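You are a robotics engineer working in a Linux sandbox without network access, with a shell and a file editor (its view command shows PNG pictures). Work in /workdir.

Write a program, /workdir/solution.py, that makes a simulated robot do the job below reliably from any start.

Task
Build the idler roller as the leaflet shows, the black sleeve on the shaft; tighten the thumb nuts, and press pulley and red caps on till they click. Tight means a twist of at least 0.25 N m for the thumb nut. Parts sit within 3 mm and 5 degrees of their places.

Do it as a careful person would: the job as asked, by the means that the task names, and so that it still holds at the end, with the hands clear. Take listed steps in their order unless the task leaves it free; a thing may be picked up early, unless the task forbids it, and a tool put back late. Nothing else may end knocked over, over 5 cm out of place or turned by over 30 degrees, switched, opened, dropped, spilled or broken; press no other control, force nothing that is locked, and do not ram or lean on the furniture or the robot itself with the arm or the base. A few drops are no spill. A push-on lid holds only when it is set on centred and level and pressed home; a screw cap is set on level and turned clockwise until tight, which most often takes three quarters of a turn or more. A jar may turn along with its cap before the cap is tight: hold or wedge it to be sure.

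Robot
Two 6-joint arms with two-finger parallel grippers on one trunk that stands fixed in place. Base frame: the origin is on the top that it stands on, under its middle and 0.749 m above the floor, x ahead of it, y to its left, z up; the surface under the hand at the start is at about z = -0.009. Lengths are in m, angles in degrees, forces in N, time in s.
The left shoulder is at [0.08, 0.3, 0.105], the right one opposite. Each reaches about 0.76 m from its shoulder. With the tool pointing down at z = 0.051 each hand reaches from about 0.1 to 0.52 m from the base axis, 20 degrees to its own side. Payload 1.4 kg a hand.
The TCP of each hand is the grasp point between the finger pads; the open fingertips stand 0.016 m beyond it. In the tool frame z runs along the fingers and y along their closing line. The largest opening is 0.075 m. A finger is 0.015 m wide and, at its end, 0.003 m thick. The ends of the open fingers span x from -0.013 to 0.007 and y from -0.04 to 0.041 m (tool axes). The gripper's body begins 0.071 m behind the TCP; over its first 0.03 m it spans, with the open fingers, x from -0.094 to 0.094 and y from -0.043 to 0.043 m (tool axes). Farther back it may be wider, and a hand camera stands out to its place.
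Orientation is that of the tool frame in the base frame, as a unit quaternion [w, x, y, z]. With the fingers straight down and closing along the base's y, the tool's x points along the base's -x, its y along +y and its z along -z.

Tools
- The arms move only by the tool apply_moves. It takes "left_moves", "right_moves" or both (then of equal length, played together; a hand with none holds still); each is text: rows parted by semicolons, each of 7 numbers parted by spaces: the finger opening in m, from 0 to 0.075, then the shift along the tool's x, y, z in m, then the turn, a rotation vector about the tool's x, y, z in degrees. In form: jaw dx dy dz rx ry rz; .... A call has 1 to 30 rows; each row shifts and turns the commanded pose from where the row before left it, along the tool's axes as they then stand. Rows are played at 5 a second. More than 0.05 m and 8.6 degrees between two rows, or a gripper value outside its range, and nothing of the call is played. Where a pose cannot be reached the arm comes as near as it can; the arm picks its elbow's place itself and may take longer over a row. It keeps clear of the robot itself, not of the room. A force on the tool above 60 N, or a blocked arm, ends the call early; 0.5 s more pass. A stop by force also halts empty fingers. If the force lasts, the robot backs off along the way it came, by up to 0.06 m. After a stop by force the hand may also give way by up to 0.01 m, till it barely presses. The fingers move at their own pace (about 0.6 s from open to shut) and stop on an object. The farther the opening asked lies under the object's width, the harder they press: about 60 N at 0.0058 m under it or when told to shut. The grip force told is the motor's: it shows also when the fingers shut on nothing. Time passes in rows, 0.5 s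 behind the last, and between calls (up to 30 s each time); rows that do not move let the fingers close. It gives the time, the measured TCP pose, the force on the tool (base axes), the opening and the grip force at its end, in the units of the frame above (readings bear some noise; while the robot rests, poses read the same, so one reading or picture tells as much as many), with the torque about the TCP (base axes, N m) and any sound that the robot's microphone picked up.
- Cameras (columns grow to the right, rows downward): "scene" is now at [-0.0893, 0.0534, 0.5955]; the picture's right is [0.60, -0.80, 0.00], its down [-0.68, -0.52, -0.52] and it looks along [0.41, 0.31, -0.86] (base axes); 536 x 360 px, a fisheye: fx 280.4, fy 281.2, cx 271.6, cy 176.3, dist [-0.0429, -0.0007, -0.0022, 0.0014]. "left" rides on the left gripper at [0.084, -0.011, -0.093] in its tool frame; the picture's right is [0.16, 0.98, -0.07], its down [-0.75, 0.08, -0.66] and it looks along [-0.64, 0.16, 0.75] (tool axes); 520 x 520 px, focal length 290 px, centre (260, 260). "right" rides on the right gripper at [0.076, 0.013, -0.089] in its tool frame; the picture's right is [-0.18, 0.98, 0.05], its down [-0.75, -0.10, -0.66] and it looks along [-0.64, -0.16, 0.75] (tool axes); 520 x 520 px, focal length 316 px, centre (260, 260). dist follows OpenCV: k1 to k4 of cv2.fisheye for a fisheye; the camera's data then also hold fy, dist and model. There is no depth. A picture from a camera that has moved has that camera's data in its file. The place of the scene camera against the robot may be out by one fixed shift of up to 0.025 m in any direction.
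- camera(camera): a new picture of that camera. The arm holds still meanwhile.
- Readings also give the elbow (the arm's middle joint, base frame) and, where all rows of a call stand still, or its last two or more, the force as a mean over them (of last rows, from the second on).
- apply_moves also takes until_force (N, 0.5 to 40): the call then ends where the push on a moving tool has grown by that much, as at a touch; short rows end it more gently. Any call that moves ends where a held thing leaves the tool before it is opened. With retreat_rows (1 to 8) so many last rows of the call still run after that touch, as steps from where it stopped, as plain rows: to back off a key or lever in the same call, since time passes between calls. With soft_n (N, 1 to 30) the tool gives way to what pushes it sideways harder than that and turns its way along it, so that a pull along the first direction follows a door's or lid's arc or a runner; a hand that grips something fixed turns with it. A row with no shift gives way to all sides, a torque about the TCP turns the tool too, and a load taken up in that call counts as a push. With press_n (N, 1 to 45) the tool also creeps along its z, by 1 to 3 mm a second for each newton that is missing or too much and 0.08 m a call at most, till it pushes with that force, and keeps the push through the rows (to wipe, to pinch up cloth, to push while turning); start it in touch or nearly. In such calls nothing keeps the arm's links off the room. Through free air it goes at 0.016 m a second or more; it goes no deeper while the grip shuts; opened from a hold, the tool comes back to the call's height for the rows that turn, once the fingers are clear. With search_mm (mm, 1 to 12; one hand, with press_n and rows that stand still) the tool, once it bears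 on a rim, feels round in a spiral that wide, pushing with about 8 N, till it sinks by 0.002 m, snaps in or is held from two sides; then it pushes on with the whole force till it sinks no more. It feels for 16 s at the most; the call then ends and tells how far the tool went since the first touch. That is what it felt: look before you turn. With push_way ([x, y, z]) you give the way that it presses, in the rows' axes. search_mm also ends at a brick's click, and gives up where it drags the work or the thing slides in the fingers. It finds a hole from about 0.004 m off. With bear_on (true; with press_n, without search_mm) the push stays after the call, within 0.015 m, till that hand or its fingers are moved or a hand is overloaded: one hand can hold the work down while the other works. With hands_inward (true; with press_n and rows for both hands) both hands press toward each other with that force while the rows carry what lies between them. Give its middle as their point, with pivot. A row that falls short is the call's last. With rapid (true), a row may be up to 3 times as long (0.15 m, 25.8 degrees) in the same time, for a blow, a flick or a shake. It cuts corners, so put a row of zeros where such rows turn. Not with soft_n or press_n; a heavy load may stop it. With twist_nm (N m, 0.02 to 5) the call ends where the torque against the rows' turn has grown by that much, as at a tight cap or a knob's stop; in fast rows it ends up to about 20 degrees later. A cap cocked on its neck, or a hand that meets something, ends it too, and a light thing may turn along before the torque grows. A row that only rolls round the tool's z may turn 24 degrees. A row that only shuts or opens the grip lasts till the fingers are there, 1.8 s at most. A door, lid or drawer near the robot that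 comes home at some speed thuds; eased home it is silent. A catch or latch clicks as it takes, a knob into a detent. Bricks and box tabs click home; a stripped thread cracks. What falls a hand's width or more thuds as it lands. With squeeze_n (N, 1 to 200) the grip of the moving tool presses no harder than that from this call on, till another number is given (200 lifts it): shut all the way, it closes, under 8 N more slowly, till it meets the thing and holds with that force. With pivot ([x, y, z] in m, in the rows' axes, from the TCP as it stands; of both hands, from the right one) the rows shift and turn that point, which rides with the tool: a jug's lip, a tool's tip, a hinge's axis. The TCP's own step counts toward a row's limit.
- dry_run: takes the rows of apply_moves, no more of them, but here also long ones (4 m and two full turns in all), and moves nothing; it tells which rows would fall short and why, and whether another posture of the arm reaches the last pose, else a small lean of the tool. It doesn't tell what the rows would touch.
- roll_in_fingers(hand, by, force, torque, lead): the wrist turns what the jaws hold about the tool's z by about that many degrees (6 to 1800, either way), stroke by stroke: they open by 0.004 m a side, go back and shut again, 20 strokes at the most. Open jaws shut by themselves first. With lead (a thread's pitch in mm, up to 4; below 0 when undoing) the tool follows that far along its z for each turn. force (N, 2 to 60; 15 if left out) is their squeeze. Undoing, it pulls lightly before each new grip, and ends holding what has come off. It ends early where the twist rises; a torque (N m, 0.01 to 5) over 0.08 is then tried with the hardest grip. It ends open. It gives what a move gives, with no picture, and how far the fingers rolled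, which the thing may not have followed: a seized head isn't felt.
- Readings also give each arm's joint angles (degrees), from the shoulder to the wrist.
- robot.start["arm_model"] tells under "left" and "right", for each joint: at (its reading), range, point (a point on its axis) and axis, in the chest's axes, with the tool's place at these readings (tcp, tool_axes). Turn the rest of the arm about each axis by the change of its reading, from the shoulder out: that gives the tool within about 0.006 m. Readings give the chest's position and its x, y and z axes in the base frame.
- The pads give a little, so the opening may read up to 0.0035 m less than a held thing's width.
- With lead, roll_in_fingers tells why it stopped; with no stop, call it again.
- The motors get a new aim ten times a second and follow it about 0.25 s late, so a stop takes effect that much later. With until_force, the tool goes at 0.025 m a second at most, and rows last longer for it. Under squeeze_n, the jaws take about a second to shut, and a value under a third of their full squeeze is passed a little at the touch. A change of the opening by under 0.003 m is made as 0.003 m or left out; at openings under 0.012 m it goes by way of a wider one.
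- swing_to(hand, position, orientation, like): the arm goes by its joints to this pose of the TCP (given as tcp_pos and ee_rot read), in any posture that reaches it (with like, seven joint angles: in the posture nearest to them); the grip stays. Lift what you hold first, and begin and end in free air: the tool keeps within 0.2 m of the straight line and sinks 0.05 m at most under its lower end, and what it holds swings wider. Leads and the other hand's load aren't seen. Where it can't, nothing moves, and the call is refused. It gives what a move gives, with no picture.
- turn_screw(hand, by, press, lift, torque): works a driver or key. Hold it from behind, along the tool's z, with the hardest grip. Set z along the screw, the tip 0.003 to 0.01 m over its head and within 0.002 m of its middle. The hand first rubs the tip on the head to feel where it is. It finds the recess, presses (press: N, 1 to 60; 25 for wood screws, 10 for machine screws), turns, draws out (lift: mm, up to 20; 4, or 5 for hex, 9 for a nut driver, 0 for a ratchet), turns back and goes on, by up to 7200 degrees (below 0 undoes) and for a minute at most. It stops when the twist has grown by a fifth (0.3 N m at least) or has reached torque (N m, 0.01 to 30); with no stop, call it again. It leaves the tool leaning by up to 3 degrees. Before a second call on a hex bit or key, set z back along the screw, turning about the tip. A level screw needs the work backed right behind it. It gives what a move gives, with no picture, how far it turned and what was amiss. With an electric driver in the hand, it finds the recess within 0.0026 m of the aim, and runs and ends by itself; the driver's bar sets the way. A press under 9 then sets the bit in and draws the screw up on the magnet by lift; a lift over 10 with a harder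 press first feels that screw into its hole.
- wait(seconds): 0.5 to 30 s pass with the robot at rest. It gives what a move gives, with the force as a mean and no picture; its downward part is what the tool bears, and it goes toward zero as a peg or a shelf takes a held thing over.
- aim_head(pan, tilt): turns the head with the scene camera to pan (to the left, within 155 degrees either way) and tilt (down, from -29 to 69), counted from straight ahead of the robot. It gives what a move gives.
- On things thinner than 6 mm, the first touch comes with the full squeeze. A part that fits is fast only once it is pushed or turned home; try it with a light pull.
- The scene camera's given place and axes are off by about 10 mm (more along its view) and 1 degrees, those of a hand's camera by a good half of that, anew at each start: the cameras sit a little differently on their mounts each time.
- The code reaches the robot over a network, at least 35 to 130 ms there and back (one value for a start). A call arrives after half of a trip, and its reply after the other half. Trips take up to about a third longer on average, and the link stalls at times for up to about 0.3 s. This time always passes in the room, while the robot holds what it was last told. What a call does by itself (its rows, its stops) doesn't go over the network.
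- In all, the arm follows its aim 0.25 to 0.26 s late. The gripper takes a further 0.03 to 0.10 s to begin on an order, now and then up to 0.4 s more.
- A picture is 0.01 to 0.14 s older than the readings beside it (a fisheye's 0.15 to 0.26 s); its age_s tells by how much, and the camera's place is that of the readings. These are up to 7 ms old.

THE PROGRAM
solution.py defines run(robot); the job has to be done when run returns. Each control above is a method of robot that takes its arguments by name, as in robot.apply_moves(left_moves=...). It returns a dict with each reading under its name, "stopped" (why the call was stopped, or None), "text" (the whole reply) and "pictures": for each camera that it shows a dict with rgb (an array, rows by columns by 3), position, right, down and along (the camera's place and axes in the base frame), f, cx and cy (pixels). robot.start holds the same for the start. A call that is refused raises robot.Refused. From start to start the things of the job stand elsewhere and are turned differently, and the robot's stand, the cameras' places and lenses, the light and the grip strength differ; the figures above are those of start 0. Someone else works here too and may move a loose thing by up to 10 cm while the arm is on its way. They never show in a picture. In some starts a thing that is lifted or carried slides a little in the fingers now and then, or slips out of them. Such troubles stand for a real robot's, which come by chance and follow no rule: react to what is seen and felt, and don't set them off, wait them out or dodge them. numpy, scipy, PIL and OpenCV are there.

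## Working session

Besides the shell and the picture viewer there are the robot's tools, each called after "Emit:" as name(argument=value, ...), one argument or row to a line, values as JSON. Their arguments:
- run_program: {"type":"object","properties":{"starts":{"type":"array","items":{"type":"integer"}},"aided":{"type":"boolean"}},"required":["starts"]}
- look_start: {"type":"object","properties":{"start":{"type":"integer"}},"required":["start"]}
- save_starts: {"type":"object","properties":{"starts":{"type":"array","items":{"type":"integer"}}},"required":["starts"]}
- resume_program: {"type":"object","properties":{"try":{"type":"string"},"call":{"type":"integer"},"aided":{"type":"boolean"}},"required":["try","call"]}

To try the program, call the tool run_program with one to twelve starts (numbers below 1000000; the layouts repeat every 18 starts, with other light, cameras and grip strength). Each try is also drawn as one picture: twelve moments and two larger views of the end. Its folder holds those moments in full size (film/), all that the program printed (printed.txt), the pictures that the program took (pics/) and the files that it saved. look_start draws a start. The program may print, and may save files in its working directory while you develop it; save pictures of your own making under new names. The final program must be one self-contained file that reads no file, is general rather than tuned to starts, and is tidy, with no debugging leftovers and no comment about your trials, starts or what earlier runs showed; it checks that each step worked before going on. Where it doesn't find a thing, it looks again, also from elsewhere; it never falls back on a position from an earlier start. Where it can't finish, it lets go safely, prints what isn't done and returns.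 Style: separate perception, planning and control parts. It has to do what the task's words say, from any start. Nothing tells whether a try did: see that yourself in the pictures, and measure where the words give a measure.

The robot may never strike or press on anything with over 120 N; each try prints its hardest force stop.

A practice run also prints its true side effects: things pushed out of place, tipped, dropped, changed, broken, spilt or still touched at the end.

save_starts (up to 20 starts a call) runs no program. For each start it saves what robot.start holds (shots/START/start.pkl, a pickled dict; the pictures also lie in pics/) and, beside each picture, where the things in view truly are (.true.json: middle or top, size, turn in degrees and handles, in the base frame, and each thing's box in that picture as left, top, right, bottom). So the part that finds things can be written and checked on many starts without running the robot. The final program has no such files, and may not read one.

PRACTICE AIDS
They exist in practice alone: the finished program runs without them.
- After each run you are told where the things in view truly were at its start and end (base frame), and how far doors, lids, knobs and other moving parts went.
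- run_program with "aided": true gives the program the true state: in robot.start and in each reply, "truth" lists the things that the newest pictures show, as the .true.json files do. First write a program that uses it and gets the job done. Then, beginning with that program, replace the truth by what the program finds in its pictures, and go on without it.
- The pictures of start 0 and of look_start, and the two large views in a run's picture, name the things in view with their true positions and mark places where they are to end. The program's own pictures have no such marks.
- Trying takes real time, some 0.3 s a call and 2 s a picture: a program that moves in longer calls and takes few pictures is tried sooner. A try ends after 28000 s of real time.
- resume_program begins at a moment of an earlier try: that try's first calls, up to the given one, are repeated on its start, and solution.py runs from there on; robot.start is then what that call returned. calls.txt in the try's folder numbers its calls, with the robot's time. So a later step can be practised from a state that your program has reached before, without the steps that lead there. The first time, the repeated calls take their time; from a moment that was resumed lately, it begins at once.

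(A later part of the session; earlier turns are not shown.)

```bash
cd /workdir && cat src/f_*.py
```

```text
# ======================================================================================
# Planning
# ======================================================================================

BODY_BALLS = np.array([(-84, y, -84, 28) for y in (-33, 0, 33)]
                      + [(x, y, -84, 28) for x in (-56, -28, -4) for y in (-33, 33)]
                      + [(x, y, -95, 24) for x in (15, 45, 78) for y in (-14, 14)]
                      + [(-44, 0, -128, 40), (-44, 0, -166, 44)], float)
POLE_RADIUS, ARMS_APART, LOOK_HEIGHT = 60.0, 20.0, 45.0
WIDE_OPEN, GAP_TO_TAKE, GAP_TO_LEAVE, GAP_TO_PUSH = 75.0, 11.0, 8.0, 4.0
HARDEST_PUSH = 51
RESERVE = 4.0   # of reach and room, kept for a part that comes to sit a little off in the fingers
STOPOVER_COST, MOST_STOPOVERS = 4.0, 2
PARKED = np.array([0, -10, 22, -12, 0, 0.0])


@functools.lru_cache(maxsize=None)
def hand_balls(opening):
    """Centres and radii of balls that stand for the hand; those on the fingers are mere points."""
    heights = TIP - np.r_[0:30:2.5, 30:79:8]
    finger = np.array([[np.interp(z, rail[::-1, 2], rail[::-1, k]) for k in range(3)] + [0]
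                       for rail in [*FINGER_RAILS, *(FINGER_RAILS[:2] + FINGER_RAILS[:1:-1]) / 2] for z in heights])
    finger[:, 1] += opening / 2
    return np.vstack([finger, finger * [1, -1, 1, 1], BODY_BALLS])


def arm_balls(side, joints):
    shoulder, elbow, wrist = (frame[:3, 3] for frame in link_frames(side, joints)[1:4])
    links = ((wrist, elbow), (elbow, shoulder), (shoulder, arm_base(side) * [1, 1, 0]))
    return np.array([[*(a + (b - a) * share), 45] for a, b in links for share in (0, 0.2, 0.4, 0.6, 0.8)])


def joint_margin(joints):
    return np.nan_to_num(np.minimum(joints - JOINT_LOW, JOINT_HIGH - joints).min(-1), nan=-90)


def joint_path(waypoints, pace=1.0):
    """Joint angles in steps of about a row, from the first waypoint (left out) through the others."""
    path = []
    for a, b in zip(waypoints, waypoints[1:]):
        count = max(1, int(np.ceil(norm((b - a) / [4.5, 5, 6, 7, 7, 7]) / pace)))
        path += [a + (b - a) * k / count for k in range(1, count + 1)]
    return path


@dataclass
class Errand:
    """A part is to be held at these poses in turn; the wish rates the hand's poses at the last one."""

    stations: list
    sides: tuple = tuple(SIDES)
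    wish: Callable = lambda tools: 0


@dataclass
class Leg:
    """Which hand takes which thing how, and where it lays it down if it cannot run the errand itself."""

    thing: Thing
    side: str
    grasp: np.ndarray
    width: float
    stopover: Errand | None


class Planner:
    """Chooses hand poses and ways that keep clear of everything known."""

    def __init__(self, belief, arms):
        self.belief, self.arms = belief, arms
        self.furniture = []     # (shape, pose over the table) of what never moves

    def fixed_solids(self):
        return [(shape, shifted(frame, Z * self.belief.table)) for shape, frame in self.furniture]

    def room(self, balls, ignored=()):
        """The distance of each ball from all that stands on the table, where that is small."""
        points, radii = balls[..., :3], balls[..., 3]
        distance = norm(points[..., :2]) - POLE_RADIUS
        for shape, frame in [thing.solid for thing in self.belief.things if thing not in ignored] + self.fixed_solids():
            local = apply(inv(frame), points)
            near = norm(local - np.clip(local, shape.low, shape.high)) < radii + 30
            if near.any():
                distance[near] = np.minimum(distance[near], shape.distance(local[near]))
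        return distance - radii

    def placed(self, side, joints, balls):
        """Balls that ride on the hand, followed by those of the arm, in the base frame."""
        return np.vstack([np.c_[apply(self.belief.tool(side, joints), balls[:, :3]), balls[:, 3]],
                          arm_balls(side, joints + self.belief.values[side, "offsets"])])

    def clearance(self, side, joints, opening, held={}, ignored=(), others=None):
        """Least distance from anything else, for each of a list of joint angles.

        The other arm counts where it stands, or else at each of the joint angles in others.
        """
        balls = hand_balls(round(opening))
        for thing, grip in held.items():
            points = thing.kind.shape.points
            points = apply(grip.pose, points[::len(points) // 50 + 1])
            balls = np.vstack([balls, np.c_[points, np.zeros(len(points))]])
        balls = np.array([self.placed(side, each, balls)[:-7] for each in joints])
        distance = np.minimum(self.room(balls, [*held, *ignored]), balls[..., 2] - balls[..., 3] - self.belief.table)
        other = self.arms[OPPOSITE[side]]
        hand = np.vstack([hand_balls(round(other.width))[:-len(BODY_BALLS):5] + [0, 0, 0, 6], BODY_BALLS])
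        for each in [other.joints] if others is None else others:
            theirs = self.placed(other.side, each, hand)
            apart = (cdist(balls[..., :3].reshape(-1, 3), theirs[:, :3]) - theirs[:, 3]).min(1)
            distance = np.minimum(distance, apart.reshape(distance.shape) - balls[..., 3] - ARMS_APART)
        return distance.min(1)

    def strain(self, side, tools, reserve=RESERVE):
        """How awkward each hand pose is for the arm; infinite where it cannot be reached."""
        joints = self.belief.rough_joints(side, tools)
        margin = joint_margin(joints)
        body = tools[..., :3, :3] @ BODY_BALLS[:, :3].T + tools[..., :3, 3:]
        from_base = np.linalg.norm(body[..., :2, :] - arm_base(side)[:2, None], axis=-2).min(-1)
        strain = ((np.maximum(12 - margin, 0) / 5)**2 + (np.maximum(170 - from_base, 0) / 25)**2
                  + (np.maximum(-45 - joints[..., 2], 0) / 8)**2 + (joints[..., 5] / 200)**2
                  + 6 * (1 + tools[..., 2, 2]))
        above = (body[..., 2, :] - BODY_BALLS[:, 3]).min(-1) - self.belief.table
        spare = np.min([margin, (from_base - 105) / 3, (joints[..., 2] + 69) / 2, above + 2], 0)
        return np.where(spare > reserve, strain, np.inf)

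    def choose(self, side, ways, opening, ignored=(), extra=0, others=(), tries=60, reserve=RESERVE):
        """The cost and index of the best of some ways, each a row of hand poses."""
        costs, best = self.strain(side, np.array(ways), reserve).mean(1) + extra, (np.inf, None)
        for index in np.argsort(costs)[:tries]:
            if costs[index] >= best[0]:
                break
            joints = [self.belief.joints(side, tool) for tool in ways[index]]
            clearance = self.clearance(side, joints, opening, ignored=ignored, others=others).min()
            if clearance > reserve - 5:
                best = min(best, (costs[index] + max(4 - clearance, 0)**2 / 4, index), key=lambda each: each[0])
        return best

    def reach(self, side, thing, errand, grasp, opening, reserve=RESERVE):
        """The cost of an errand by this grasp, and the best of the turns that leave the thing looking the same."""
        if side not in errand.sides:
            return np.inf, None
        turns = np.array(thing.kind.symmetries)
        ways = np.array(errand.stations) @ turns[:, None] @ grasp
        cost, index = self.choose(side, ways, opening, [thing], errand.wish(ways[:, -1]), tries=16, reserve=reserve)
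        return cost, None if index is None else turns[index]

    def stopovers(self, kind, holds):
        """Poses in which a part can lie on the free table between the arms, and the strain of each hold there."""
        spots = np.array([(x, y, self.belief.table) for x in range(120, 481, 30) for y in range(-150, 151, 30)])
        room = self.room(np.c_[spots + Z * 5, np.full(len(spots), kind.shape.radius + 20)])
        remote = norm((spots[:, :2] - [200, 0]) * [0.4, 1]) - 4 * np.minimum(room, 25) + 1000 * (room < 0)
        frames, strains = [], []
        for rank, rest in enumerate(kind.rests):
            lying = kind.lying(rest, 0, np.zeros(3))
            floors = np.array([pose(spot, rot(Z * yaw)) for spot in spots[np.argsort(remote)[:12]] for yaw in range(0, 360, 20)])
            table = np.full((len(floors), len(holds)), np.inf)
            for column, (side, grasp, width) in enumerate(holds):
                tools = lying @ np.array(kind.symmetries) @ grasp
                balls = hand_balls(round(width + GAP_TO_TAKE))
                tools = tools[(tools[:, 2, :3] @ balls[:, :3].T + tools[:, 2, 3:] - balls[:, 3]).min(1) > 0]
                if len(tools):
                    table[:, column] = self.strain(side, floors[:, None] @ tools).min(1)
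            frames += list(floors @ lying)
            strains.append(table + 5 * (rank >= kind.usual))
        return frames, np.vstack(strains)

    def first_leg(self, things, errand):
        """How the cheapest way, if there is any, begins to run an errand with one of these like things."""
        kind = things[0].kind
        holds = [(side, grasp, width) for side in SIDES for grasp, width in zip(kind.grasps, kind.widths)]
        awkward = np.tile(kind.awkward, len(SIDES))

        def taking(thing, frame, hold):
            side, grasp, width = holds[hold]
            return self.reach(side, thing, Errand(way_in(frame, Z * LOOK_HEIGHT)), grasp, width + GAP_TO_TAKE)

        ending = awkward + [self.reach(side, things[0], errand, grasp, width + GAP_TO_LEAVE)[0] for side, grasp, width in holds]
        starting = np.array([[taking(thing, thing.pose, hold)[0] for hold in range(len(holds))] for thing in things])
        frames, strains = self.stopovers(kind, holds)
        for _ in range(200):
            to_go = ending
            for _ in range(MOST_STOPOVERS):
                onward = strains + to_go
                through = awkward + strains + STOPOVER_COST + onward.min(1, keepdims=True)
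                to_go = np.minimum(ending, through.min(0))
            which, hold = np.unravel_index(np.argmin(starting + to_go), starting.shape)
            if not np.isfinite(starting[which, hold] + to_go[hold]):
                break
            thing, stop, (side, grasp, width) = things[which], through[:, hold].argmin(), holds[hold]
            direct = ending[hold] <= to_go[hold]
            blocked = [each for each in (hold, onward[stop].argmin()) if not direct and taking(thing, frames[stop], each)[1] is None]
            if not blocked:
                thing.pose = thing.pose @ taking(thing, thing.pose, hold)[1]
                return Leg(thing, side, grasp, width, None if direct else Errand(way_in(frames[stop], Z * 25)))
            strains[stop, blocked] = np.inf
        return None

    def view(self, side, mount, point, distance, yaw=0, pitch=15):
        """A hand pose whose camera sees the point in front of the fingers; yaw is from the arm's own."""
        outward = bearing(point - arm_base(side))
        tools, extra = [], []
        for tilt, spin, ahead, share in itertools.product(range(0, 61, 5), range(-100, 101, 20), (22, 30), (1, 0.85, 1.2)):
            seen = mount[:3, 3] + rot(Y * -ahead) @ Z * distance * share
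            tools.append(pose(point, rot(Z * outward) @ rot(Y * -tilt) @ rot(Z * spin) @ DOWN) @ pose(-seen))
            extra.append(((tilt - pitch) / 15)**2 + ((spin - yaw) / 30)**2 + (ahead > 22) + (share != 1))
        low = np.array(tools)[:, 2, 3] < point[2] + 0.25 * distance
        _, index = self.choose(side, [way_in(tool, Z * -20) for tool in tools], WIDE_OPEN, extra=np.where(low, np.inf, extra))
        return None if index is None else tools[index]

    def pushing(self, side, point, way, opening, others):
        """A hand pose whose fingertips stand just before a face at this point, and can push it hard along a way."""
        corners = np.array([(x, y * (opening / 2 + 1), TIP) for x in (-5, 7) for y in (-1, 1)])
        tools = []
        for rise, yaw in itertools.product(range(15, 90, 5), range(0, 360, 10)):
            along = heading(bearing(way) + yaw) * np.cos(np.radians(rise)) - Z * np.sin(np.radians(rise))
            if angle(along, way) > (35 if way[2] < -0.5 else 70):
                continue
            for roll in range(0, 360, 180 if opening else 20):
                closing = rot(along * roll) @ unit(np.cross(way, along))
                axes = np.array([np.cross(closing, along), closing, along]).T
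                ahead = corners @ axes.T @ way
                foremost = axes @ np.average(corners, 0, np.exp(ahead / 2))
                tools.append(pose(point - foremost - way * (ahead.max() - foremost @ way + GAP_TO_PUSH), axes))
        tools = np.array(tools)
        tools, extra = tools[np.isfinite(self.strain(side, tools))], []
        for tool, joints in zip(tools, self.belief.rough_joints(side, tools)):
            torques = HARDEST_PUSH * way @ self.belief.levers(side, joints, point)
            give = torques / STIFFNESS
            extra.append(4 * np.radians(give) @ torques - 6 * tool[2, 2] if joint_margin(joints + give) > 2 else np.inf)
        ways = [[shifted(tool, Z * 5 - 20 * way), tool] for tool in tools]
        index = self.choose(side, ways, opening, extra=np.array(extra), others=others, tries=400)[1] if ways else None
        return None if index is None else tools[index]

    def stroke(self, side, frames, grasp):
        """The longest row of turns, clockwise, through which a hand can spin a thing at each of these poses."""
        spins = bearing(frames[0][:3, 3] - arm_base(side)) - bearing(-(frames[0] @ grasp)[:3, 0]) + np.arange(112, -113, -8)
        turns = np.array([turn(Z * spin) for spin in spins])
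        able = self.strain(side, np.array(frames) @ turns[:, None] @ grasp).max(1) < 8
        rows = [list(row) for can, row in itertools.groupby(range(len(spins)), lambda index: able[index]) if can]
        return turns[max(rows, key=len, default=[])]

    def parking(self, side):
        """Joint angles at which the arm stands folded and out of the other's way."""
        options = [PARKED + [SIDES[side] * yaw, 0, 0, 0, 0, 0] for yaw in (60, 80, 100, 120, 140, 40, 20, 0)]
        return options[np.argmax(np.minimum(self.clearance(side, options, WIDE_OPEN), 28))]

    def route(self, arm, goal, margin=20.0):
        """A joint path to the goal angles."""
        start, opening = arm.joints, max(arm.width, arm.opening)
        at_start, at_goal = self.clearance(arm.side, [start, goal], opening, arm.held)
        if at_goal < -2 or joint_margin(goal) < 0:
            raise Trouble(f"the {arm.side} arm has no room where it should go")

        def shortfall(vias):
            path = joint_path([start, *vias, goal], 0.4)
            gone = np.cumsum(norm(np.diff([forward(arm.side, each)[:3, 3] for each in [start, *path]], axis=0)))
            wanted = np.minimum(np.minimum(at_start - 2 + 0.1 * gone, at_goal - 2 + 0.1 * (gone[-1] - gone)), margin)
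            return np.max(wanted - self.clearance(arm.side, path, opening, arm.held))

        def ways():
            yield []
            for lift in (4, 8, 13, 20, 30):
                yield [each - [0, lift, 0, 0, 0, 0] for each in (start, goal)]
            random = np.random.default_rng(0)
            for _ in range(40):
                a, b = (each - [0, random.uniform(0, 20), random.uniform(-3, 8), 0, 0, 0] for each in (start, goal))
                drawn_in = random.uniform(0, 1) * np.array([0, 1, 1, 1, 1, 0])
                yield [a, a + (PARKED - a) * drawn_in, b + (PARKED - b) * drawn_in, b]

        tried = []
        for vias in ways():
            tried.append((shortfall(vias), vias))
            if tried[-1][0] <= 0:
                break
        worst, vias = min(tried, key=lambda each: each[0])
        if worst > 10:
            raise Trouble(f"no free way for the {arm.side} arm")
        return joint_path([start, *vias, goal])
```

```bash
cd /workdir && cat src/g_*.py src/h_*.py
```

```text
# ======================================================================================
# Control
# ======================================================================================

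READING_SIGNS = {"left": (-1, 1, 1, 1, 1, 1), "right": (1, 1, 1, 1, -1, -1)}
FRICTION = np.array([0.38, 0.25, 0.95, 0.75, 0.8, 0.8])
BACKLASH = np.array([0.2, 0.04, 0.01, 0.05, 0.14, 0.15])
SHOULDER = np.eye(6)[1]
BUCKLING_FORCE = 70.0                                       # at which the wrist would give way sideways
SCATTER = np.array([0.13, 0.19, 0.22, 0.19, 0.13, 0.19])   # of where a joint comes to rest


class Arm:
    """One arm, steered joint by joint: each aim leads its joint by what friction holds it back."""

    def __init__(self, link, side, belief):
        self.link, self.side, self.belief = link, side, belief
        self.held = {}                  # thing -> its fit in the tool frame
        self.slack = np.zeros(6)        # where each joint stands in its backlash, from -1 to 1
        self.friction = FRICTION
        self.bias = np.zeros(6)         # what a joint trails more going forward, and less going back
        self.motors = self.motor_angles(link.robot.start)
        self.read(link.robot.start)
        self.aim, self.opening = self.motors, self.width

    @property
    def joints(self):
        return self.motors - BACKLASH * self.slack

    @property
    def tool(self):
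        return self.belief.tool(self.side, self.joints)

    def trail(self, joints, way):
        return self.friction + way * self.bias + weight_torques(self.side, joints) * [0, 0.11, 0, 0, 0, 0]

    def motor_angles(self, reply):
        """The joint readings, made finer with the tool's reading."""
        angles = np.array(reply[f"{self.side}_joint angles"])[[0, 1, 3, 4, 5, 6]]
        angles = (angles - [0, 0, 90, 90, 90, 0]) * READING_SIGNS[self.side]
        told = pose(np.array(reply[f"{self.side}_tcp_pos"]) * 1000,
                    Rotation.from_quat(np.roll(reply[f"{self.side}_ee_rot"], -1)).as_matrix())
        slopes = jacobian(self.side, angles, told[:3, 3])
        weighted = slopes.T @ np.linalg.inv(spread(0.1, 0.06))
        return angles + np.linalg.solve(weighted @ slopes + np.eye(6) / 0.03**2,
                                        weighted @ difference(told, forward(self.side, angles)))

    def read(self, reply, path=()):
        """Takes in the readings after a move along about this path."""
        motors = self.motor_angles(reply)
        steps = np.diff([self.joints, *(path if len(path) > 1 else [self.joints])], axis=0)
        shares = (abs(steps) + 1e-6) / (abs(steps) + 1e-6).sum(0)
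        steps = steps + (motors - self.motors - steps.sum(0)) * shares
        for step in steps:
            self.slack = np.clip(self.slack + step / BACKLASH, -1, 1)
        self.belief.arm_moved(self.side, abs(steps).sum(0))
        self.motors = motors
        self.width = reply[f"{self.side}_gripper_width"] * 1000
        self.moment = np.array(reply[f"{self.side}_moment"])

    def renew_aim(self):
        """In free air: tells the robot the aim outright, as stops and long rows of steps leave it a little off."""
        self.aim = np.clip(self.aim, JOINT_LOW + 2, JOINT_HIGH - 2)
        tool = forward(self.side, self.aim)
        self.link.call("swing_to", {self: ()}, hand=self.side, position=(tool[:3, 3] / 1000).tolist(),
                       orientation=np.roll(Rotation.from_matrix(tool[:3, :3]).as_quat(), 1).tolist())

    def rows_to(self, aim):
        aim = np.clip(aim, JOINT_LOW, JOINT_HIGH)
        step = inv(forward(self.side, self.aim)) @ forward(self.side, aim)
        if norm(step[:3, 3]) > 48 or norm(rotvec(step)) > 8.4 or abs(aim - self.aim).max() > 15:
            return self.rows_to((self.aim + aim) / 2) + self.rows_to(aim)
        self.aim = aim
        return [" ".join(f"{value:.6f}" for value in (self.opening / 1000, *step[:3, 3] / 1000, *rotvec(step)))]

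    def aims_along(self, path):
        at, lead, aims = self.joints, self.aim - self.joints, []
        for joints in path:
            moving, way = abs(joints - at) > 0.08, np.sign(joints - at)
            lead = np.where(moving, way * (self.trail(joints, way) + BACKLASH), lead)
            at = np.where(moving, joints, at)
            aims.append(at + lead)
        return aims

    def play(self, aims, path=(), rest=2, **options):
        self.link.play({self: aims}, rest, {self: path}, **options)

    def follow(self, path, rest=2):
        self.play(self.aims_along(path), path, rest)

    def glide(self, tool, step=10.0):
        """Moves the hand on a straight line."""
        self.follow([self.belief.joints(self.side, each) for each in line(self.tool, tool, step)])

    def sink(self, depth):
        """Lowers the hand by the shoulder alone, so that the other joints add no scatter."""
        step = SHOULDER * depth / -jacobian(self.side, self.joints, self.tool[:3, 3])[2, 1]
        self.follow(joint_path([self.joints, self.joints + step], 0.1 if depth > 0 else 0.4))

    def raised(self, frame, height):
        """The pose from which a carried pose sinks by this height to the frame."""
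        shoulder = link_frames(self.side, self.joints + self.belief.values[self.side, "offsets"])[1]
        axis, pivot = shoulder[:3, 1], shoulder[:3, 3]
        return turned(frame, axis * np.degrees(height / np.cross(axis, frame[:3, 3] - pivot)[2]), pivot)

    def levers(self, carried=np.eye(4)):
        return self.belief.levers(self.side, self.joints, (self.tool @ carried)[:3, 3])

    def lead_for(self, force):
        """How far the aims have to lead the joints for the hand to give this force."""
        return force @ self.levers() / STIFFNESS

    def set_jaws(self, opening, **options):
        rows = 2 + int(abs(opening - self.width) / 25)
        self.opening = float(np.clip(opening, 0, WIDE_OPEN))
        self.play([self.aim], rest=rows, **options)

    def misfit(self, goal, tolerances, carried):
        """The error of a pose that the hand carries, and the joints' effect on it, in tolerances."""
        frame = self.tool @ carried
        weights = np.kron(np.eye(2), goal[:3, :3].T) / np.array(tolerances)[:, None]
        true_joints = self.joints + self.belief.joint_errors(self.side, self.joints)
        return weights @ difference(goal, frame), weights @ jacobian(self.side, true_joints, frame[:3, 3])

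    def settle(self, goal, tolerances, carried=np.eye(4), tries=8):
        """Nudges as few joints as will do, till the carried pose is at the goal (tolerances in its axes)."""
        for _ in range(tries):
            error, slopes = self.misfit(goal, tolerances, carried)
            if norm(error) < 1:
                return True
            self.nudge(best_nudge(error, slopes), free=True)
        return norm(self.misfit(goal, tolerances, carried)[0]) < 1

    def nudge(self, step, free=False):
        way, before = np.sign(step), self.motors
        trail, ahead = self.trail(self.joints, way), way * (self.aim - self.motors)
        lead = np.maximum(trail, (trail + 2 * ahead) / 3)
        self.play([np.where(way == 0, self.aim, self.joints + step + way * (lead + BACKLASH))])
        went = way * (self.motors - before) > 0.05
        trailing = np.clip(way * (self.aim - self.motors) - trail, -0.4, 0.4)
        if free:
            self.friction = np.clip(self.friction + 0.06 * went * trailing, 0.75 * FRICTION, 1.35 * FRICTION)
            self.bias = np.clip(self.bias + 0.2 * went * trailing * way, -0.6, 0.6)


def best_nudge(error, slopes):
    """The joint steps that leave the least error to be expected, as each moved joint adds its scatter."""
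    options = []
    for chosen in list(itertools.product((0, 1), repeat=6))[1:]:
        used = slopes * chosen
        step = np.linalg.solve(used.T @ used + 0.02 * np.eye(6), used.T @ error)
        left = error - used @ step
        options.append((left @ left + 0.02 * step @ step + 0.4 * np.sum((used * SCATTER)**2), step))
    useful = [option for option in options if norm(error - slopes @ option[1]) < max(0.8, 0.5 * norm(error))]
    return min(useful or options, key=lambda option: option[0])[1]


class Push:
    """A hand that stands in touch at a pose which it carries, and pushes as the aims lead its joints."""

    def __init__(self, arm, carried, way):
        self.arm, self.tool, self.carried, self.way = arm, arm.tool, carried, way
        self.levers = arm.levers(carried)
        self.steering = np.zeros(3)     # force that keeps the hand from drifting

    @property
    def gone(self):
        return ((self.arm.tool - self.tool) @ self.carried)[:3, 3]

    @property
    def drift(self):
        return self.gone - self.way * (self.gone @ self.way)

    def aim(self, force, aside=0, shift=0):
        """The aim for a force along the way and another aside, with the hand shifted from where it began."""
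        force = self.way * force + aside + self.steering
        joints = self.arm.belief.joints(self.arm.side, shifted(self.tool, shift))
        friction = SHOULDER * self.arm.trail(joints, 0) * np.clip(-force[2] / 2.5, -1, 1)
        return joints + force @ self.levers / STIFFNESS + friction

    def steer(self, shift, force):
        """Adds the force that shifts the hand by this much; the harder it pushes, the more easily it gives."""
        compliance = np.radians(self.levers / STIFFNESS) @ self.levers.T * 1000
        self.steering = self.steering + np.linalg.solve(compliance, shift) * (1 - force / BUCKLING_FORCE)


class Link:
    """The way to the robot: it plays the arms' aims, keeps their readings fresh and counts the clicks heard."""

    def __init__(self, robot, belief):
        self.robot, self.clicks = robot, 0
        self.arms = {side: Arm(self, side, belief) for side in SIDES}

    def call(self, name, paths, **arguments):
        """Makes a call that moves some arms along about these paths."""
        try:
            reply = getattr(self.robot, name)(**arguments)
            problem = reply["stopped"] or ("out of reach" in reply["text"] and "a pose was out of reach")
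        except self.robot.Refused as refusal:
            reply, problem = self.robot.wait(seconds=0.5), str(refusal)
        self.clicks += bool(re.search("heard:.*(snap|click)", reply["text"]))
        for arm in self.arms.values():
            arm.read(reply, () if problem else paths.get(arm, ()))
        if problem:
            for arm in paths:
                arm.aim = arm.motors
            raise Trouble(problem)

    def play(self, aims, rest=2, paths={}, **options):
        """Plays the aims of one arm or both, then rests for some rows."""
        rows = {arm: [row for aim in aims[arm] for row in arm.rows_to(aim)] for arm in aims}
        count = max(map(len, rows.values())) + rest
        for arm in rows:
            rows[arm] += arm.rows_to(arm.aim) * (count - len(rows[arm]))
        for first in range(0, count, 30):
            moves = {f"{arm.side}_moves": ";".join(rows[arm][first:first + 30]) for arm in rows}
            self.call("apply_moves", {arm: paths.get(arm, ())[first:first + 30] for arm in rows}, **moves, **options)

    def ramp(self, aims, rows=4):
        self.play({arm: np.linspace(arm.aim, aim, rows + 1)[1:] for arm, aim in aims.items()})

    def relax(self, *arms):
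        """Takes the push off hands that stand in touch."""
        self.play({arm: [arm.motors] for arm in arms}, rest=0)

    def wriggle(self, pushes, force, offsets, done):
        """Keeps pushing while the first hand feels its way from offset to offset, till something is done."""
        feeler, drag = pushes[0], 1.2
        if not done():
            self.ramp({push.arm: push.aim(force) for push in pushes})
        for offset in offsets:
            if done():
                return True
            way = unit(offset - feeler.drift)
            self.ramp({feeler.arm: feeler.aim(force, way * drag, offset)}, rows=3)
            drag = np.clip(drag + 0.2 * (offset - feeler.drift) @ way, 0.5, 4)
        return done()

    def press(self, push, *backing):
        """Pushes ever harder till a click is heard, then eases off. A backing hand stands its ground."""
        clicks, pushes = self.clicks, (push, *backing)
        for force in range(3, HARDEST_PUSH + 1, 3):
            self.ramp({each.arm: each.aim(force, shift=each.way * 3) for each in pushes}, rows=2)
            if self.clicks > clicks or max(norm(each.drift) for each in pushes) > 8:
                break
            push.steer(-push.drift, force)
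            for each in backing:
                each.steer(each.way * (2 + force / 15) - each.gone, force)
        self.ramp({each.arm: each.aim(0, -each.steering) for each in pushes}, rows=10)


# ======================================================================================
# The job: getting to know the bench
# ======================================================================================

BLUE_TRAY, GREY_TRAY = (SHELL, SHAFT, SLEEVE, PULLEY), (CAP, NUT, RED_CAP)
CRADLES = {SHAFT: 4.0, SLEEVE: 7.2}     # how far above its tray's floor a part lies


class Bench:
    """The two arms with their cameras, and what they have found."""

    def __init__(self, robot):
        self.robot, self.belief = robot, Belief()
        self.link, self.eyes = Link(robot, self.belief), Eyes(robot, self.belief)
        self.arms, self.bed = self.link.arms, self.belief.bed
        self.planner = Planner(self.belief, self.arms)
        self.leaflet, self.trays = None, []
        self.last_poses = {}    # kind -> where a part of it was known to be before it got lost

    def nearest_arms(self, point):
        return sorted(self.arms.values(), key=lambda arm: norm(arm_base(arm.side) - point))

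    def park(self, arm):
        goal = self.planner.parking(arm.side)
        if abs(goal - arm.joints).max() > 5:
            arm.renew_aim()
            arm.follow(self.planner.route(arm, goal), rest=0)

    def travel(self, arm, tool, opening=None, alone=True):
        if alone:
            self.park(self.arms[OPPOSITE[arm.side]])
        arm.renew_aim()
        arm.bias = np.zeros(6)
        arm.opening = arm.opening if opening is None else opening
        arm.follow(self.planner.route(arm, self.belief.joints(arm.side, tool)))

    def picture_of(self, point, distance, yaw, pitch=15, arms=None):
        """A picture of a point, and the arm that took it: the best placed one, if any can."""
        for arm in arms or self.nearest_arms(point):
            tool = self.planner.view(arm.side, self.eyes.mounts[arm.side], point, distance, yaw, pitch)
            if tool is not None:
                self.travel(arm, tool, WIDE_OPEN)
                return self.eyes.picture(arm), arm
        return None, None

    def prepare(self):
        self.belief.things, self.trays = [], []
        for arm in self.arms.values():
            self.calibrate_camera(arm)
            arm.follow(joint_path([arm.joints, np.r_[arm.joints[0], PARKED[1:]]]), rest=0)
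        self.find_bed()
        for arm in self.nearest_arms(self.bed.middle):
            self.calibrate_arm(arm)
        for kinds, way in ((GREY_TRAY, 1), (BLUE_TRAY, -1)):
            self.last_poses.update(dict.fromkeys(kinds, self.bed.pose @ pose(X * 300 * way) @ ALONG_X))
            self.survey(kinds, tidy=True)
            self.measure_tray(kinds)

    def calibrate_camera(self, arm):
        arm.renew_aim()
        shots = []
        for opening in (WIDE_OPEN, 15, 45):
            arm.set_jaws(opening)
            shots.append((self.eyes.finger_picture(arm), round(arm.width, 1)))
        self.eyes.mounts[arm.side], self.eyes.whites[arm.side], support = fit_mount(arm.side, shots)
        return support

    def find_bed(self):
        """Finds the bed, and the leaflet that stands behind it, with the head camera."""
        def beds_in(picture):
            return detect(picture, BED, self.belief.table, BED.rests, lambda point: norm(point[:2]) < 620, height_doubt=0.3)

        for pan in (0, 35, -35, 15, -15):
            self.robot.aim_head(pan=pan, tilt=55)
            beds = beds_in(head_picture(self.eyes.shot("scene")))
            if beds:
                break
        else:
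            raise Trouble("the bed is not to be seen")
        frame = beds[0].pose
        frame = pose((*frame[:2, 3], self.belief.table), rot(Z * (bearing(frame[:, 0]) % 180 - 180)))
        self.belief.put(self.bed, frame, spread((25, 25, 40), 3))
        self.belief.lay(self.bed, frame, 0.05, spread(0, 0.02))
        self.robot.aim_head(pan=float(bearing(apply(frame, Y * 250))), tilt=45)
        _, leaflet = find_leaflet(head_picture(self.eyes.shot("scene")), frame)
        self.leaflet = inv(frame) @ leaflet
        self.furnish()

    def furnish(self):
        """Tells the planner of the leaflet, the wall behind it and the trays, which were measured from the bed."""
        half, depth, height = LEAFLET_SIZE
        card = Shape([Prism([(-depth - 5, 0), (depth, 0), (0, height + 10)], -half - 5, half + 5, ALONG_X, spacing=50)])
        wall = Shape([Box(-1500, 1500, depth, depth + 200, -100, 1000)])
        origin = shifted(self.bed.pose, Z * -self.belief.table)
        self.planner.furniture = [(shape, origin @ place) for shape, place in [(card, self.leaflet), (wall, self.leaflet), *self.trays]]

    def spot_bed(self, picture, arm):
        """Whether the bed is found in a picture, though it may be well off where it was believed to be."""
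        fits = detect(picture, BED, self.belief.table, BED.rests, lambda point: norm(point - self.bed.middle) < 160, height_doubt=20)
        return any(self.eyes.follow(picture, arm, self.bed, BED.nearest(fit.pose, self.bed.pose)) for fit in fits[:1])

    def calibrate_arm(self, arm):
        """Looks at the bed from several sides, which shows how the arm's readings are off."""
        seen = False
        for distance, yaw, pitch in ((300, 0, 30), (250, 50, 15), (200, 0, 5), (250, -50, 15), (230, 0, 40)):
            picture, _ = self.picture_of(self.bed.middle, distance, yaw, pitch, [arm])
            if picture and seen:
                self.eyes.follow(picture, arm, self.bed)
            elif picture:
                seen = self.spot_bed(picture, arm)
        if not seen:
            raise Trouble(f"the {arm.side} camera does not find the bed")
        self.furnish()

    def check_bed(self):
        """Makes sure of where the bed stands."""
        for yaw in (0, 40, -40, 80, -80):
            picture, arm = self.picture_of(self.bed.middle, 290, yaw)
            if picture and self.eyes.follow(picture, arm, self.bed):
                return
            self.belief.shake(self.bed, 30, 8)
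            if picture and self.spot_bed(picture, arm):
                return
        raise Trouble("the bed is not to be seen")

    def survey(self, kinds, tidy=False):
        """Looks over the bench, outward from where they were last, till all parts of these kinds are found.

        Tidy parts lie in their trays the usual way up; others may lie anyhow.
        """
        around, known = self.last_poses[kinds[0]][:3, 3] * [1, 1, 0], list(self.belief.things)
        spots = np.array([(x, y, self.belief.table) for x in range(40, 760, 25) for y in range(-800, 801, 25)])
        spots = spots[norm(spots - around) < 380]
        for shape, frame in self.planner.fixed_solids()[:None if tidy else 2]:
            spots = spots[shape.distance(apply(inv(frame), spots + Z * 5)) > 10]
        unseen = np.ones(len(spots))
        for attempt in range(14):
            found = [thing.middle for thing in self.belief.things if thing not in known]
            missing = [kind for kind in kinds if len(self.belief.all(kind)) < kind.count]
            if not missing:
                return
            chance = unseen * np.exp(-norm(spots - np.mean([around, *found], 0))**2 / (2 * 100**2))
            near = cdist(spots, spots) < 85
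            index = np.argmax(near @ chance)
            unseen[near[index]] *= 0.6
            picture, arm = self.picture_of(spots[index], 230, (0, 30, -30)[attempt % 3])
            if picture:
                self.take_stock(picture, arm, missing, tidy)
                unseen[picture.frames(spots, 40) & picture.shows(spots) & (norm(spots - picture.eye) < 280)] *= 0.3

    def measure_tray(self, kinds):
        if not self.belief.loose(kinds):
            raise Trouble("no parts are to be seen")
        pictures = []
        for yaw in (35, -35):
            parts = np.array([thing.middle for thing in self.belief.loose(kinds)])
            picture, arm = self.picture_of(parts.mean(0), 300, yaw)
            if picture:
                self.take_stock(picture, arm, ())
                pictures.append(picture)
        frame, size = find_tray(pictures, parts, self.belief.table)
        self.trays.append((tray_shape(*size), inv(self.bed.pose) @ frame))
        self.furnish()

    def take_stock(self, picture, arm, kinds, tidy=False):
        """Corrects the known things in the picture, and adds new ones of these kinds."""
        for thing in self.belief.loose((BED, *PARTS)):
            if picture.frames(thing.middle) and norm(thing.middle - picture.eye) < 380:
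                self.review(picture, arm, thing)
        for kind in kinds:
            floor = self.belief.table + TRAY_FLOOR + tidy * CRADLES.get(kind, 0)
            for fit in detect(picture, kind, floor, kind.rests[:kind.usual if tidy else None],
                              lambda point: norm(point - picture.eye) < 380, self.planner.fixed_solids()[:1]):
                on_blue = picture.colour("blue")[surroundings(picture, kind.shape, fit.pose)].mean() > 0.7
                if (len(self.belief.all(kind)) < kind.count and (on_blue or not tidy or kind not in CRADLES)
                        and not any(overlap(kind, fit.pose, other.kind, other.pose, 8 * tidy) for other in self.belief.things)):
                    # The pulley's faces look alike, but only the one that faced outward in the tray can go outward.
                    reversed_pulley = kind is PULLEY and fit.pose[:3, 2] @ self.last_poses[kind][:3, 2] < 0
                    frame = kind.reversed(fit.pose) if reversed_pulley else fit.pose
                    self.note(picture, arm, Thing(kind, frame), frame, floor if tidy else None)

    def review(self, picture, arm, thing):
        """Corrects a loose thing by a picture; returns whether it turned out to lie the other way round."""
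        frame = self.eyes.other_way_round(picture, thing, self.eyes.follow(picture, arm, thing))
        if frame is not None:
            self.note(picture, arm, thing, frame)
        return frame is not None

    def note(self, picture, arm, thing, frame, floor=None):
        self.belief.put(thing, frame)
        self.lay(thing, floor)
        self.eyes.follow(picture, arm, thing, frame)

    def lay(self, thing, floor=None):
        """Tells the belief that the thing lies in one of its rests, at this height or on whatever is under it."""
        kind, axis = thing.kind, thing.pose[:3, 2]
        height_doubt, tilt_doubt = 0.6, spread(0, 0.3)
        if floor is None:
            under = np.r_[thing.middle[:2], self.belief.table + TRAY_FLOOR / 2]
            in_tray = any(shape.distance(apply(inv(frame), [under])) < 0 for shape, frame in self.planner.fixed_solids())
            floor = self.belief.table + in_tray * (TRAY_FLOOR + CRADLES.get(kind, 0) / 2)
            height_doubt += in_tray * CRADLES.get(kind, 0) / 2
        if kind is not CAP and abs(axis[2]) < 0.7:
            resting = turned(thing.pose, swing(axis, unit(axis * [1, 1, 0])))
            tilt_doubt = spread(0, (0.3, 0.3, 0.3 if kind is SHELL and thing.pose[2, 1] > 0.9 else 60), resting)
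            if kind is SHELL and thing.pose[2, 1] > 0.9:
                resting = turned(resting, swing(resting[:3, 1], Z))
        else:
            up = thing.pose[:3, np.argmax(abs(thing.pose[2, :3]))]
            resting = turned(thing.pose, swing(up, Z * np.sign(up[2])))
        resting = shifted(resting, Z * (floor - apply(resting, kind.shape.points)[:, 2].min()))
        self.belief.lay(thing, resting, height_doubt, tilt_doubt)

    def forget(self, *things):
        for thing in things:
            self.last_poses[thing.kind] = thing.pose
            self.belief.things.remove(thing)
```

```bash
cd /workdir && cat src/i_*.py
```

```text
# ======================================================================================
# The job: taking things, putting them down and pushing them
# ======================================================================================

FINGERTIPS = np.array([1, 0, TIP])


def spiral(way, count=18):
    """Offsets that circle a way ever wider."""
    across = unit(np.cross(way, X if abs(way[2]) > 0.5 else Z))
    return [rot(way * 62 * k) @ across * (0.8 + 0.11 * k) for k in range(count)]


class Hands(Bench):
    """Takes things and brings them to a place on the bed, watching with the hand camera all the way."""

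    def __init__(self, robot):
        super().__init__(robot)
        self.origins = {}   # held thing -> the pose from which it was taken

    def look(self, arm, *things):
        """Takes a picture; returns which of the things, held or not, are missed in it."""
        picture = self.eyes.picture(arm)
        return [thing for thing in things
                if not (self.eyes.follow_held if thing in arm.held else self.eyes.follow)(picture, arm, thing)]

    def see(self, arm, *things):
        """Takes a picture that has to show these things; looks a little farther for those that it misses."""
        missed = self.look(arm, *things)
        for thing in missed:
            self.belief.shake(thing, 6, 4 if thing is self.bed else 12)
        for thing in missed and self.look(arm, *missed):
            if thing is not self.bed and thing not in arm.held:
                self.forget(thing)
            raise Trouble(f"the {thing.kind.name} is not where it was")

    def measure(self, arm, thing, shift, tilt, picture=None):
        """Whether a built-in thing is seen; if so its place, doubtful by this much in its own axes, is corrected."""
        place, picture = thing.place, picture or self.eyes.picture(arm)
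        self.belief.shake(self.bed, 1, 0.5)
        if not self.eyes.follow(picture, arm, self.bed):
            return False
        self.belief.tie(thing, place, spread(shift, tilt, thing.pose))
        slides = int(np.broadcast_to(shift, 3)[2] * 1.5)
        seen = self.eyes.follow(picture, arm, thing, *(thing.pose @ pose(Z * 1.5 * k) for k in range(-slides, slides + 1)))
        self.belief.mount(thing, inv(self.bed.pose) @ thing.pose if seen else place)
        return bool(seen)

    def confirm(self, arm, thing, place, most_shift=2.2, most_tilt=5.0):
        """Checks that a thing which was let go sits at its place; if not, it counts as loose again."""
        seen = None
        for yaw in (None, 30, -30):
            picture = None
            if yaw:
                picture, arm = self.picture_of(thing.middle, 190, yaw)
            self.belief.mount(thing, place)
            if arm and self.measure(arm, thing, 2, 6, picture):
                seen, (shift, tilt) = thing.place, gap(thing.place, place)
                if shift < most_shift and tilt < most_tilt:
                    return self.belief.mount(thing, place)
        self.belief.tie(thing, place if seen is None else seen, spread(1.5, 5))
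        if seen is None:
            self.forget(thing)
        raise Trouble(f"the {thing.kind.name} does not sit at its place")

    def grip(self, arm, thing, grasp, width):
        """Shuts the fingers; returns the thing's pose in the tool frame."""
        arm.set_jaws(0, squeeze_n=200)
        if not -4.5 < arm.width - width < 2:
            raise Trouble(f"the fingers missed the {thing.kind.name}")
        return pose((inv(arm.tool) @ thing.pose @ grasp)[:3, 3] * [1, 0, 1]) @ inv(grasp)

    def take(self, arm, thing, grasp, width):
        """Picks the thing up with the tool at this pose in the thing's frame."""
        def above(height):
            return shifted(thing.pose @ grasp, Z * height)

        heights = apply(thing.pose, thing.kind.shape.points)[:, 2] - apply(above(0), FINGERTIPS)[2]
        clear, last_bit = heights.max() + 5, 2.0 * (heights.min() > -1)
        self.travel(arm, above(LOOK_HEIGHT), min(WIDE_OPEN, width + 30))
        self.belief.shake(thing, 2, 3)
        if thing.kind in (SHAFT, SHELL) and self.review(self.eyes.picture(arm), arm, thing):
            raise Trouble(f"the {thing.kind.name} lies the other way round")
        self.see(arm, thing)
        arm.opening = width + GAP_TO_TAKE
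        arm.glide(above(clear))
        self.see(arm, thing)
        arm.settle(above(clear), (3, 2, 4, 3, 3, 3))
        arm.glide(above(last_bit))
        self.see(arm, thing)
        for height in (last_bit, last_bit + 1.5):
            if arm.settle(above(height), (1.3, 1.5, 1.3, 2, 2, 2), tries=4):
                break
        if gap(arm.tool, above(height))[0] > 4:
            raise Trouble(f"the fingers do not get round the {thing.kind.name}")
        if height:
            arm.sink(arm.tool[2, 3] - above(-last_bit)[2, 3])
        arm.held[thing] = Fit(self.grip(arm, thing, grasp, width), spread((1, 0.4, 0.8), (1.5, 2, 1.5)))
        self.origins[thing] = thing.pose
        self.lift(arm, 25)
        self.see(arm, thing)

    def lift(self, arm, height):
        """Raises the hand straight up, or by the shoulder where that is out of reach."""
        goal = shifted(arm.tool, Z * height)
        if joint_margin(self.belief.rough_joints(arm.side, goal)) > 0:
            arm.glide(goal)
        else:
            arm.sink(-height)

    def bring(self, arm, thing, errand):
        """Carries a held thing to an errand's first station; returns the turn of it that suits the hand best."""
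        grasp = inv(arm.held[thing].pose)
        _, spin = self.planner.reach(arm.side, thing, errand, grasp, arm.width + GAP_TO_LEAVE, reserve=0.5)
        if spin is None:
            raise Trouble(f"the {thing.kind.name} sits badly in the fingers")
        self.travel(arm, errand.stations[0] @ spin @ grasp)
        return spin

    def fetch(self, kind, places, sides=tuple(SIDES), wish=Errand.wish):
        """Gets a part into a hand that can hold it at all these places on the bed, and to the first of them.

        Returns the arm, the thing and the places, turned as the hand has the thing.
        """
        for _ in range(MOST_STOPOVERS + 2):
            self.survey([kind])
            things = self.belief.loose([kind])
            if not things:
                raise Trouble(f"no {kind.name} is to be seen")
            errand = Errand([self.bed.pose @ place for place in places], sides, wish)
            in_the_way = [thing for thing in things if gap(thing.pose, errand.stations[-1])[0] < 30]
            leg = self.planner.first_leg(in_the_way or things, errand)
            if not leg:
                self.forget(*things)
                raise Trouble(f"no hand can bring a {kind.name} to its place")
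            arm = self.arms[leg.side]
            self.take(arm, leg.thing, leg.grasp, leg.width)
            if not leg.stopover:
                return arm, leg.thing, places @ self.bring(arm, leg.thing, errand)
            self.set_down(arm, leg.thing, leg.stopover.stations[-1] @ self.bring(arm, leg.thing, leg.stopover))
        raise Trouble(f"the {kind.name} does not come to lie as needed")

    def set_down(self, arm, thing, frame):
        """Lays a held thing down from a little above this pose."""
        self.look(arm, thing)
        arm.glide(shifted(frame, Z * 4) @ inv(arm.held[thing].pose))
        arm.settle(shifted(frame, Z * 3), (2, 2, 2, 3, 3, 3), arm.held[thing].pose, tries=3)
        arm.sink((arm.tool @ arm.held[thing].pose)[2, 3] - frame[2, 3] + 3)
        self.release(arm, GAP_TO_TAKE)
        self.lay(thing)
        self.lift(arm, LOOK_HEIGHT)
        self.see(arm, thing)

    def release(self, arm, gap_wanted=GAP_TO_LEAVE):
        self.link.relax(arm)
        for thing, grip in arm.held.items():
            self.belief.put(thing, arm.tool @ grip.pose)
            self.belief.constrain({**self.belief.hand_slopes(arm.side, arm.joints, thing.pose), thing: np.eye(6)},
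                                  np.zeros(6), spread(2, 4))
        arm.held = {}
        arm.set_jaws(arm.width + gap_wanted + 1)

    def place_of(self, arm, carried):
        """Where on the bed a pose that the hand carries is."""
        return inv(self.bed.pose) @ arm.tool @ carried

    def align(self, arm, thing, place, tolerances, at=np.eye(4)):
        """Brings the held thing to a place on the bed, as closely as the camera confirms.

        The tolerances hold at a pose in the held thing's frame.
        """
        for leeway in (1.2, 1.2, 1.2, 1.4, 1.6, 2, 3):
            self.see(arm, self.bed, thing)
            goal, carried = self.bed.pose @ place @ at, arm.held[thing].pose @ at
            if norm(arm.misfit(goal, tolerances, carried)[0]) < leeway:
                return
            arm.settle(goal, tolerances, carried, tries=6)
        raise Trouble(f"the {thing.kind.name} cannot be lined up")

    def hover(self, arm, thing, place, height, tolerances):
        """Lines the held thing up at the pose from which it sinks by this height to a place."""
        self.belief.shake(self.bed, 1, 0.5)
        self.see(arm, self.bed, thing)
        above = inv(self.bed.pose) @ arm.raised(self.bed.pose @ place, height)
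        arm.glide(self.bed.pose @ shifted(above, Z * 2) @ inv(arm.held[thing].pose))
        self.align(arm, thing, above, tolerances)

    def lower(self, arm, carried, place, enough, offsets):
        """Whether a carried pose gets down to within enough of a place; where it lands short, it feels for the way in."""
        def height():
            return self.place_of(arm, carried)[2, 3] - place[2, 3]

        arm.sink(height() + 2.5)
        push = Push(arm, carried, -Z)
        return self.link.wriggle([push], 3, offsets, lambda: height() < enough)

    def touch(self, arm, thing, point, way, opening, doubt, others=None):
        """Puts the fingertips just before a point of a built-in thing; returns their pose in the tool frame."""
        tool = self.planner.pushing(arm.side, apply(thing.pose, point), way, opening, others)
        if tool is None:
            raise Trouble(f"the {arm.side} hand cannot get at the {thing.kind.name}")
        tips = inv(tool) @ pose(apply(thing.pose, point) - way * GAP_TO_PUSH, self.bed.pose[:3, :3])
        tool = inv(thing.pose) @ tool
        self.travel(arm, shifted(thing.pose @ tool, Z * 5 - 20 * way), opening, alone=False)
        for shift in (-8 * way, 0):
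            self.measure(arm, thing, doubt, 0.05)
            arm.glide(shifted(thing.pose @ tool, shift))
        if not self.measure(arm, thing, np.minimum(doubt, 2), 0.05):
            raise Trouble(f"the {thing.kind.name} is not seen at its place")
        arm.settle(shifted(thing.pose @ tool @ tips, way * 2), (1.3, 1.2, 1.2, 2, 2, 2), tips)
        return tips

    def free_hands(self):
        """Gets both hands clear of the work; what one still holds goes back to where it was taken."""
        for arm in self.arms.values():
            for thing, grip in arm.held.items():
                thing.pose = arm.tool @ grip.pose
            arm.set_jaws(arm.opening)
            if arm.held and arm.width < 3:
                self.forget(arm.held.popitem()[0])
            if not arm.held and arm.width > arm.opening + 3:
                self.release(arm)
            if arm.tool[2, 3] < self.belief.table + 100:
                self.lift(arm, self.belief.table + 110 - arm.tool[2, 3])
        for arm in self.arms.values():
            for thing, grip in list(arm.held.items()):
                try:
                    self.travel(arm, shifted(self.origins[thing], Z * 25) @ inv(grip.pose))
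                finally:
                    self.set_down(arm, thing, self.origins[thing])
```

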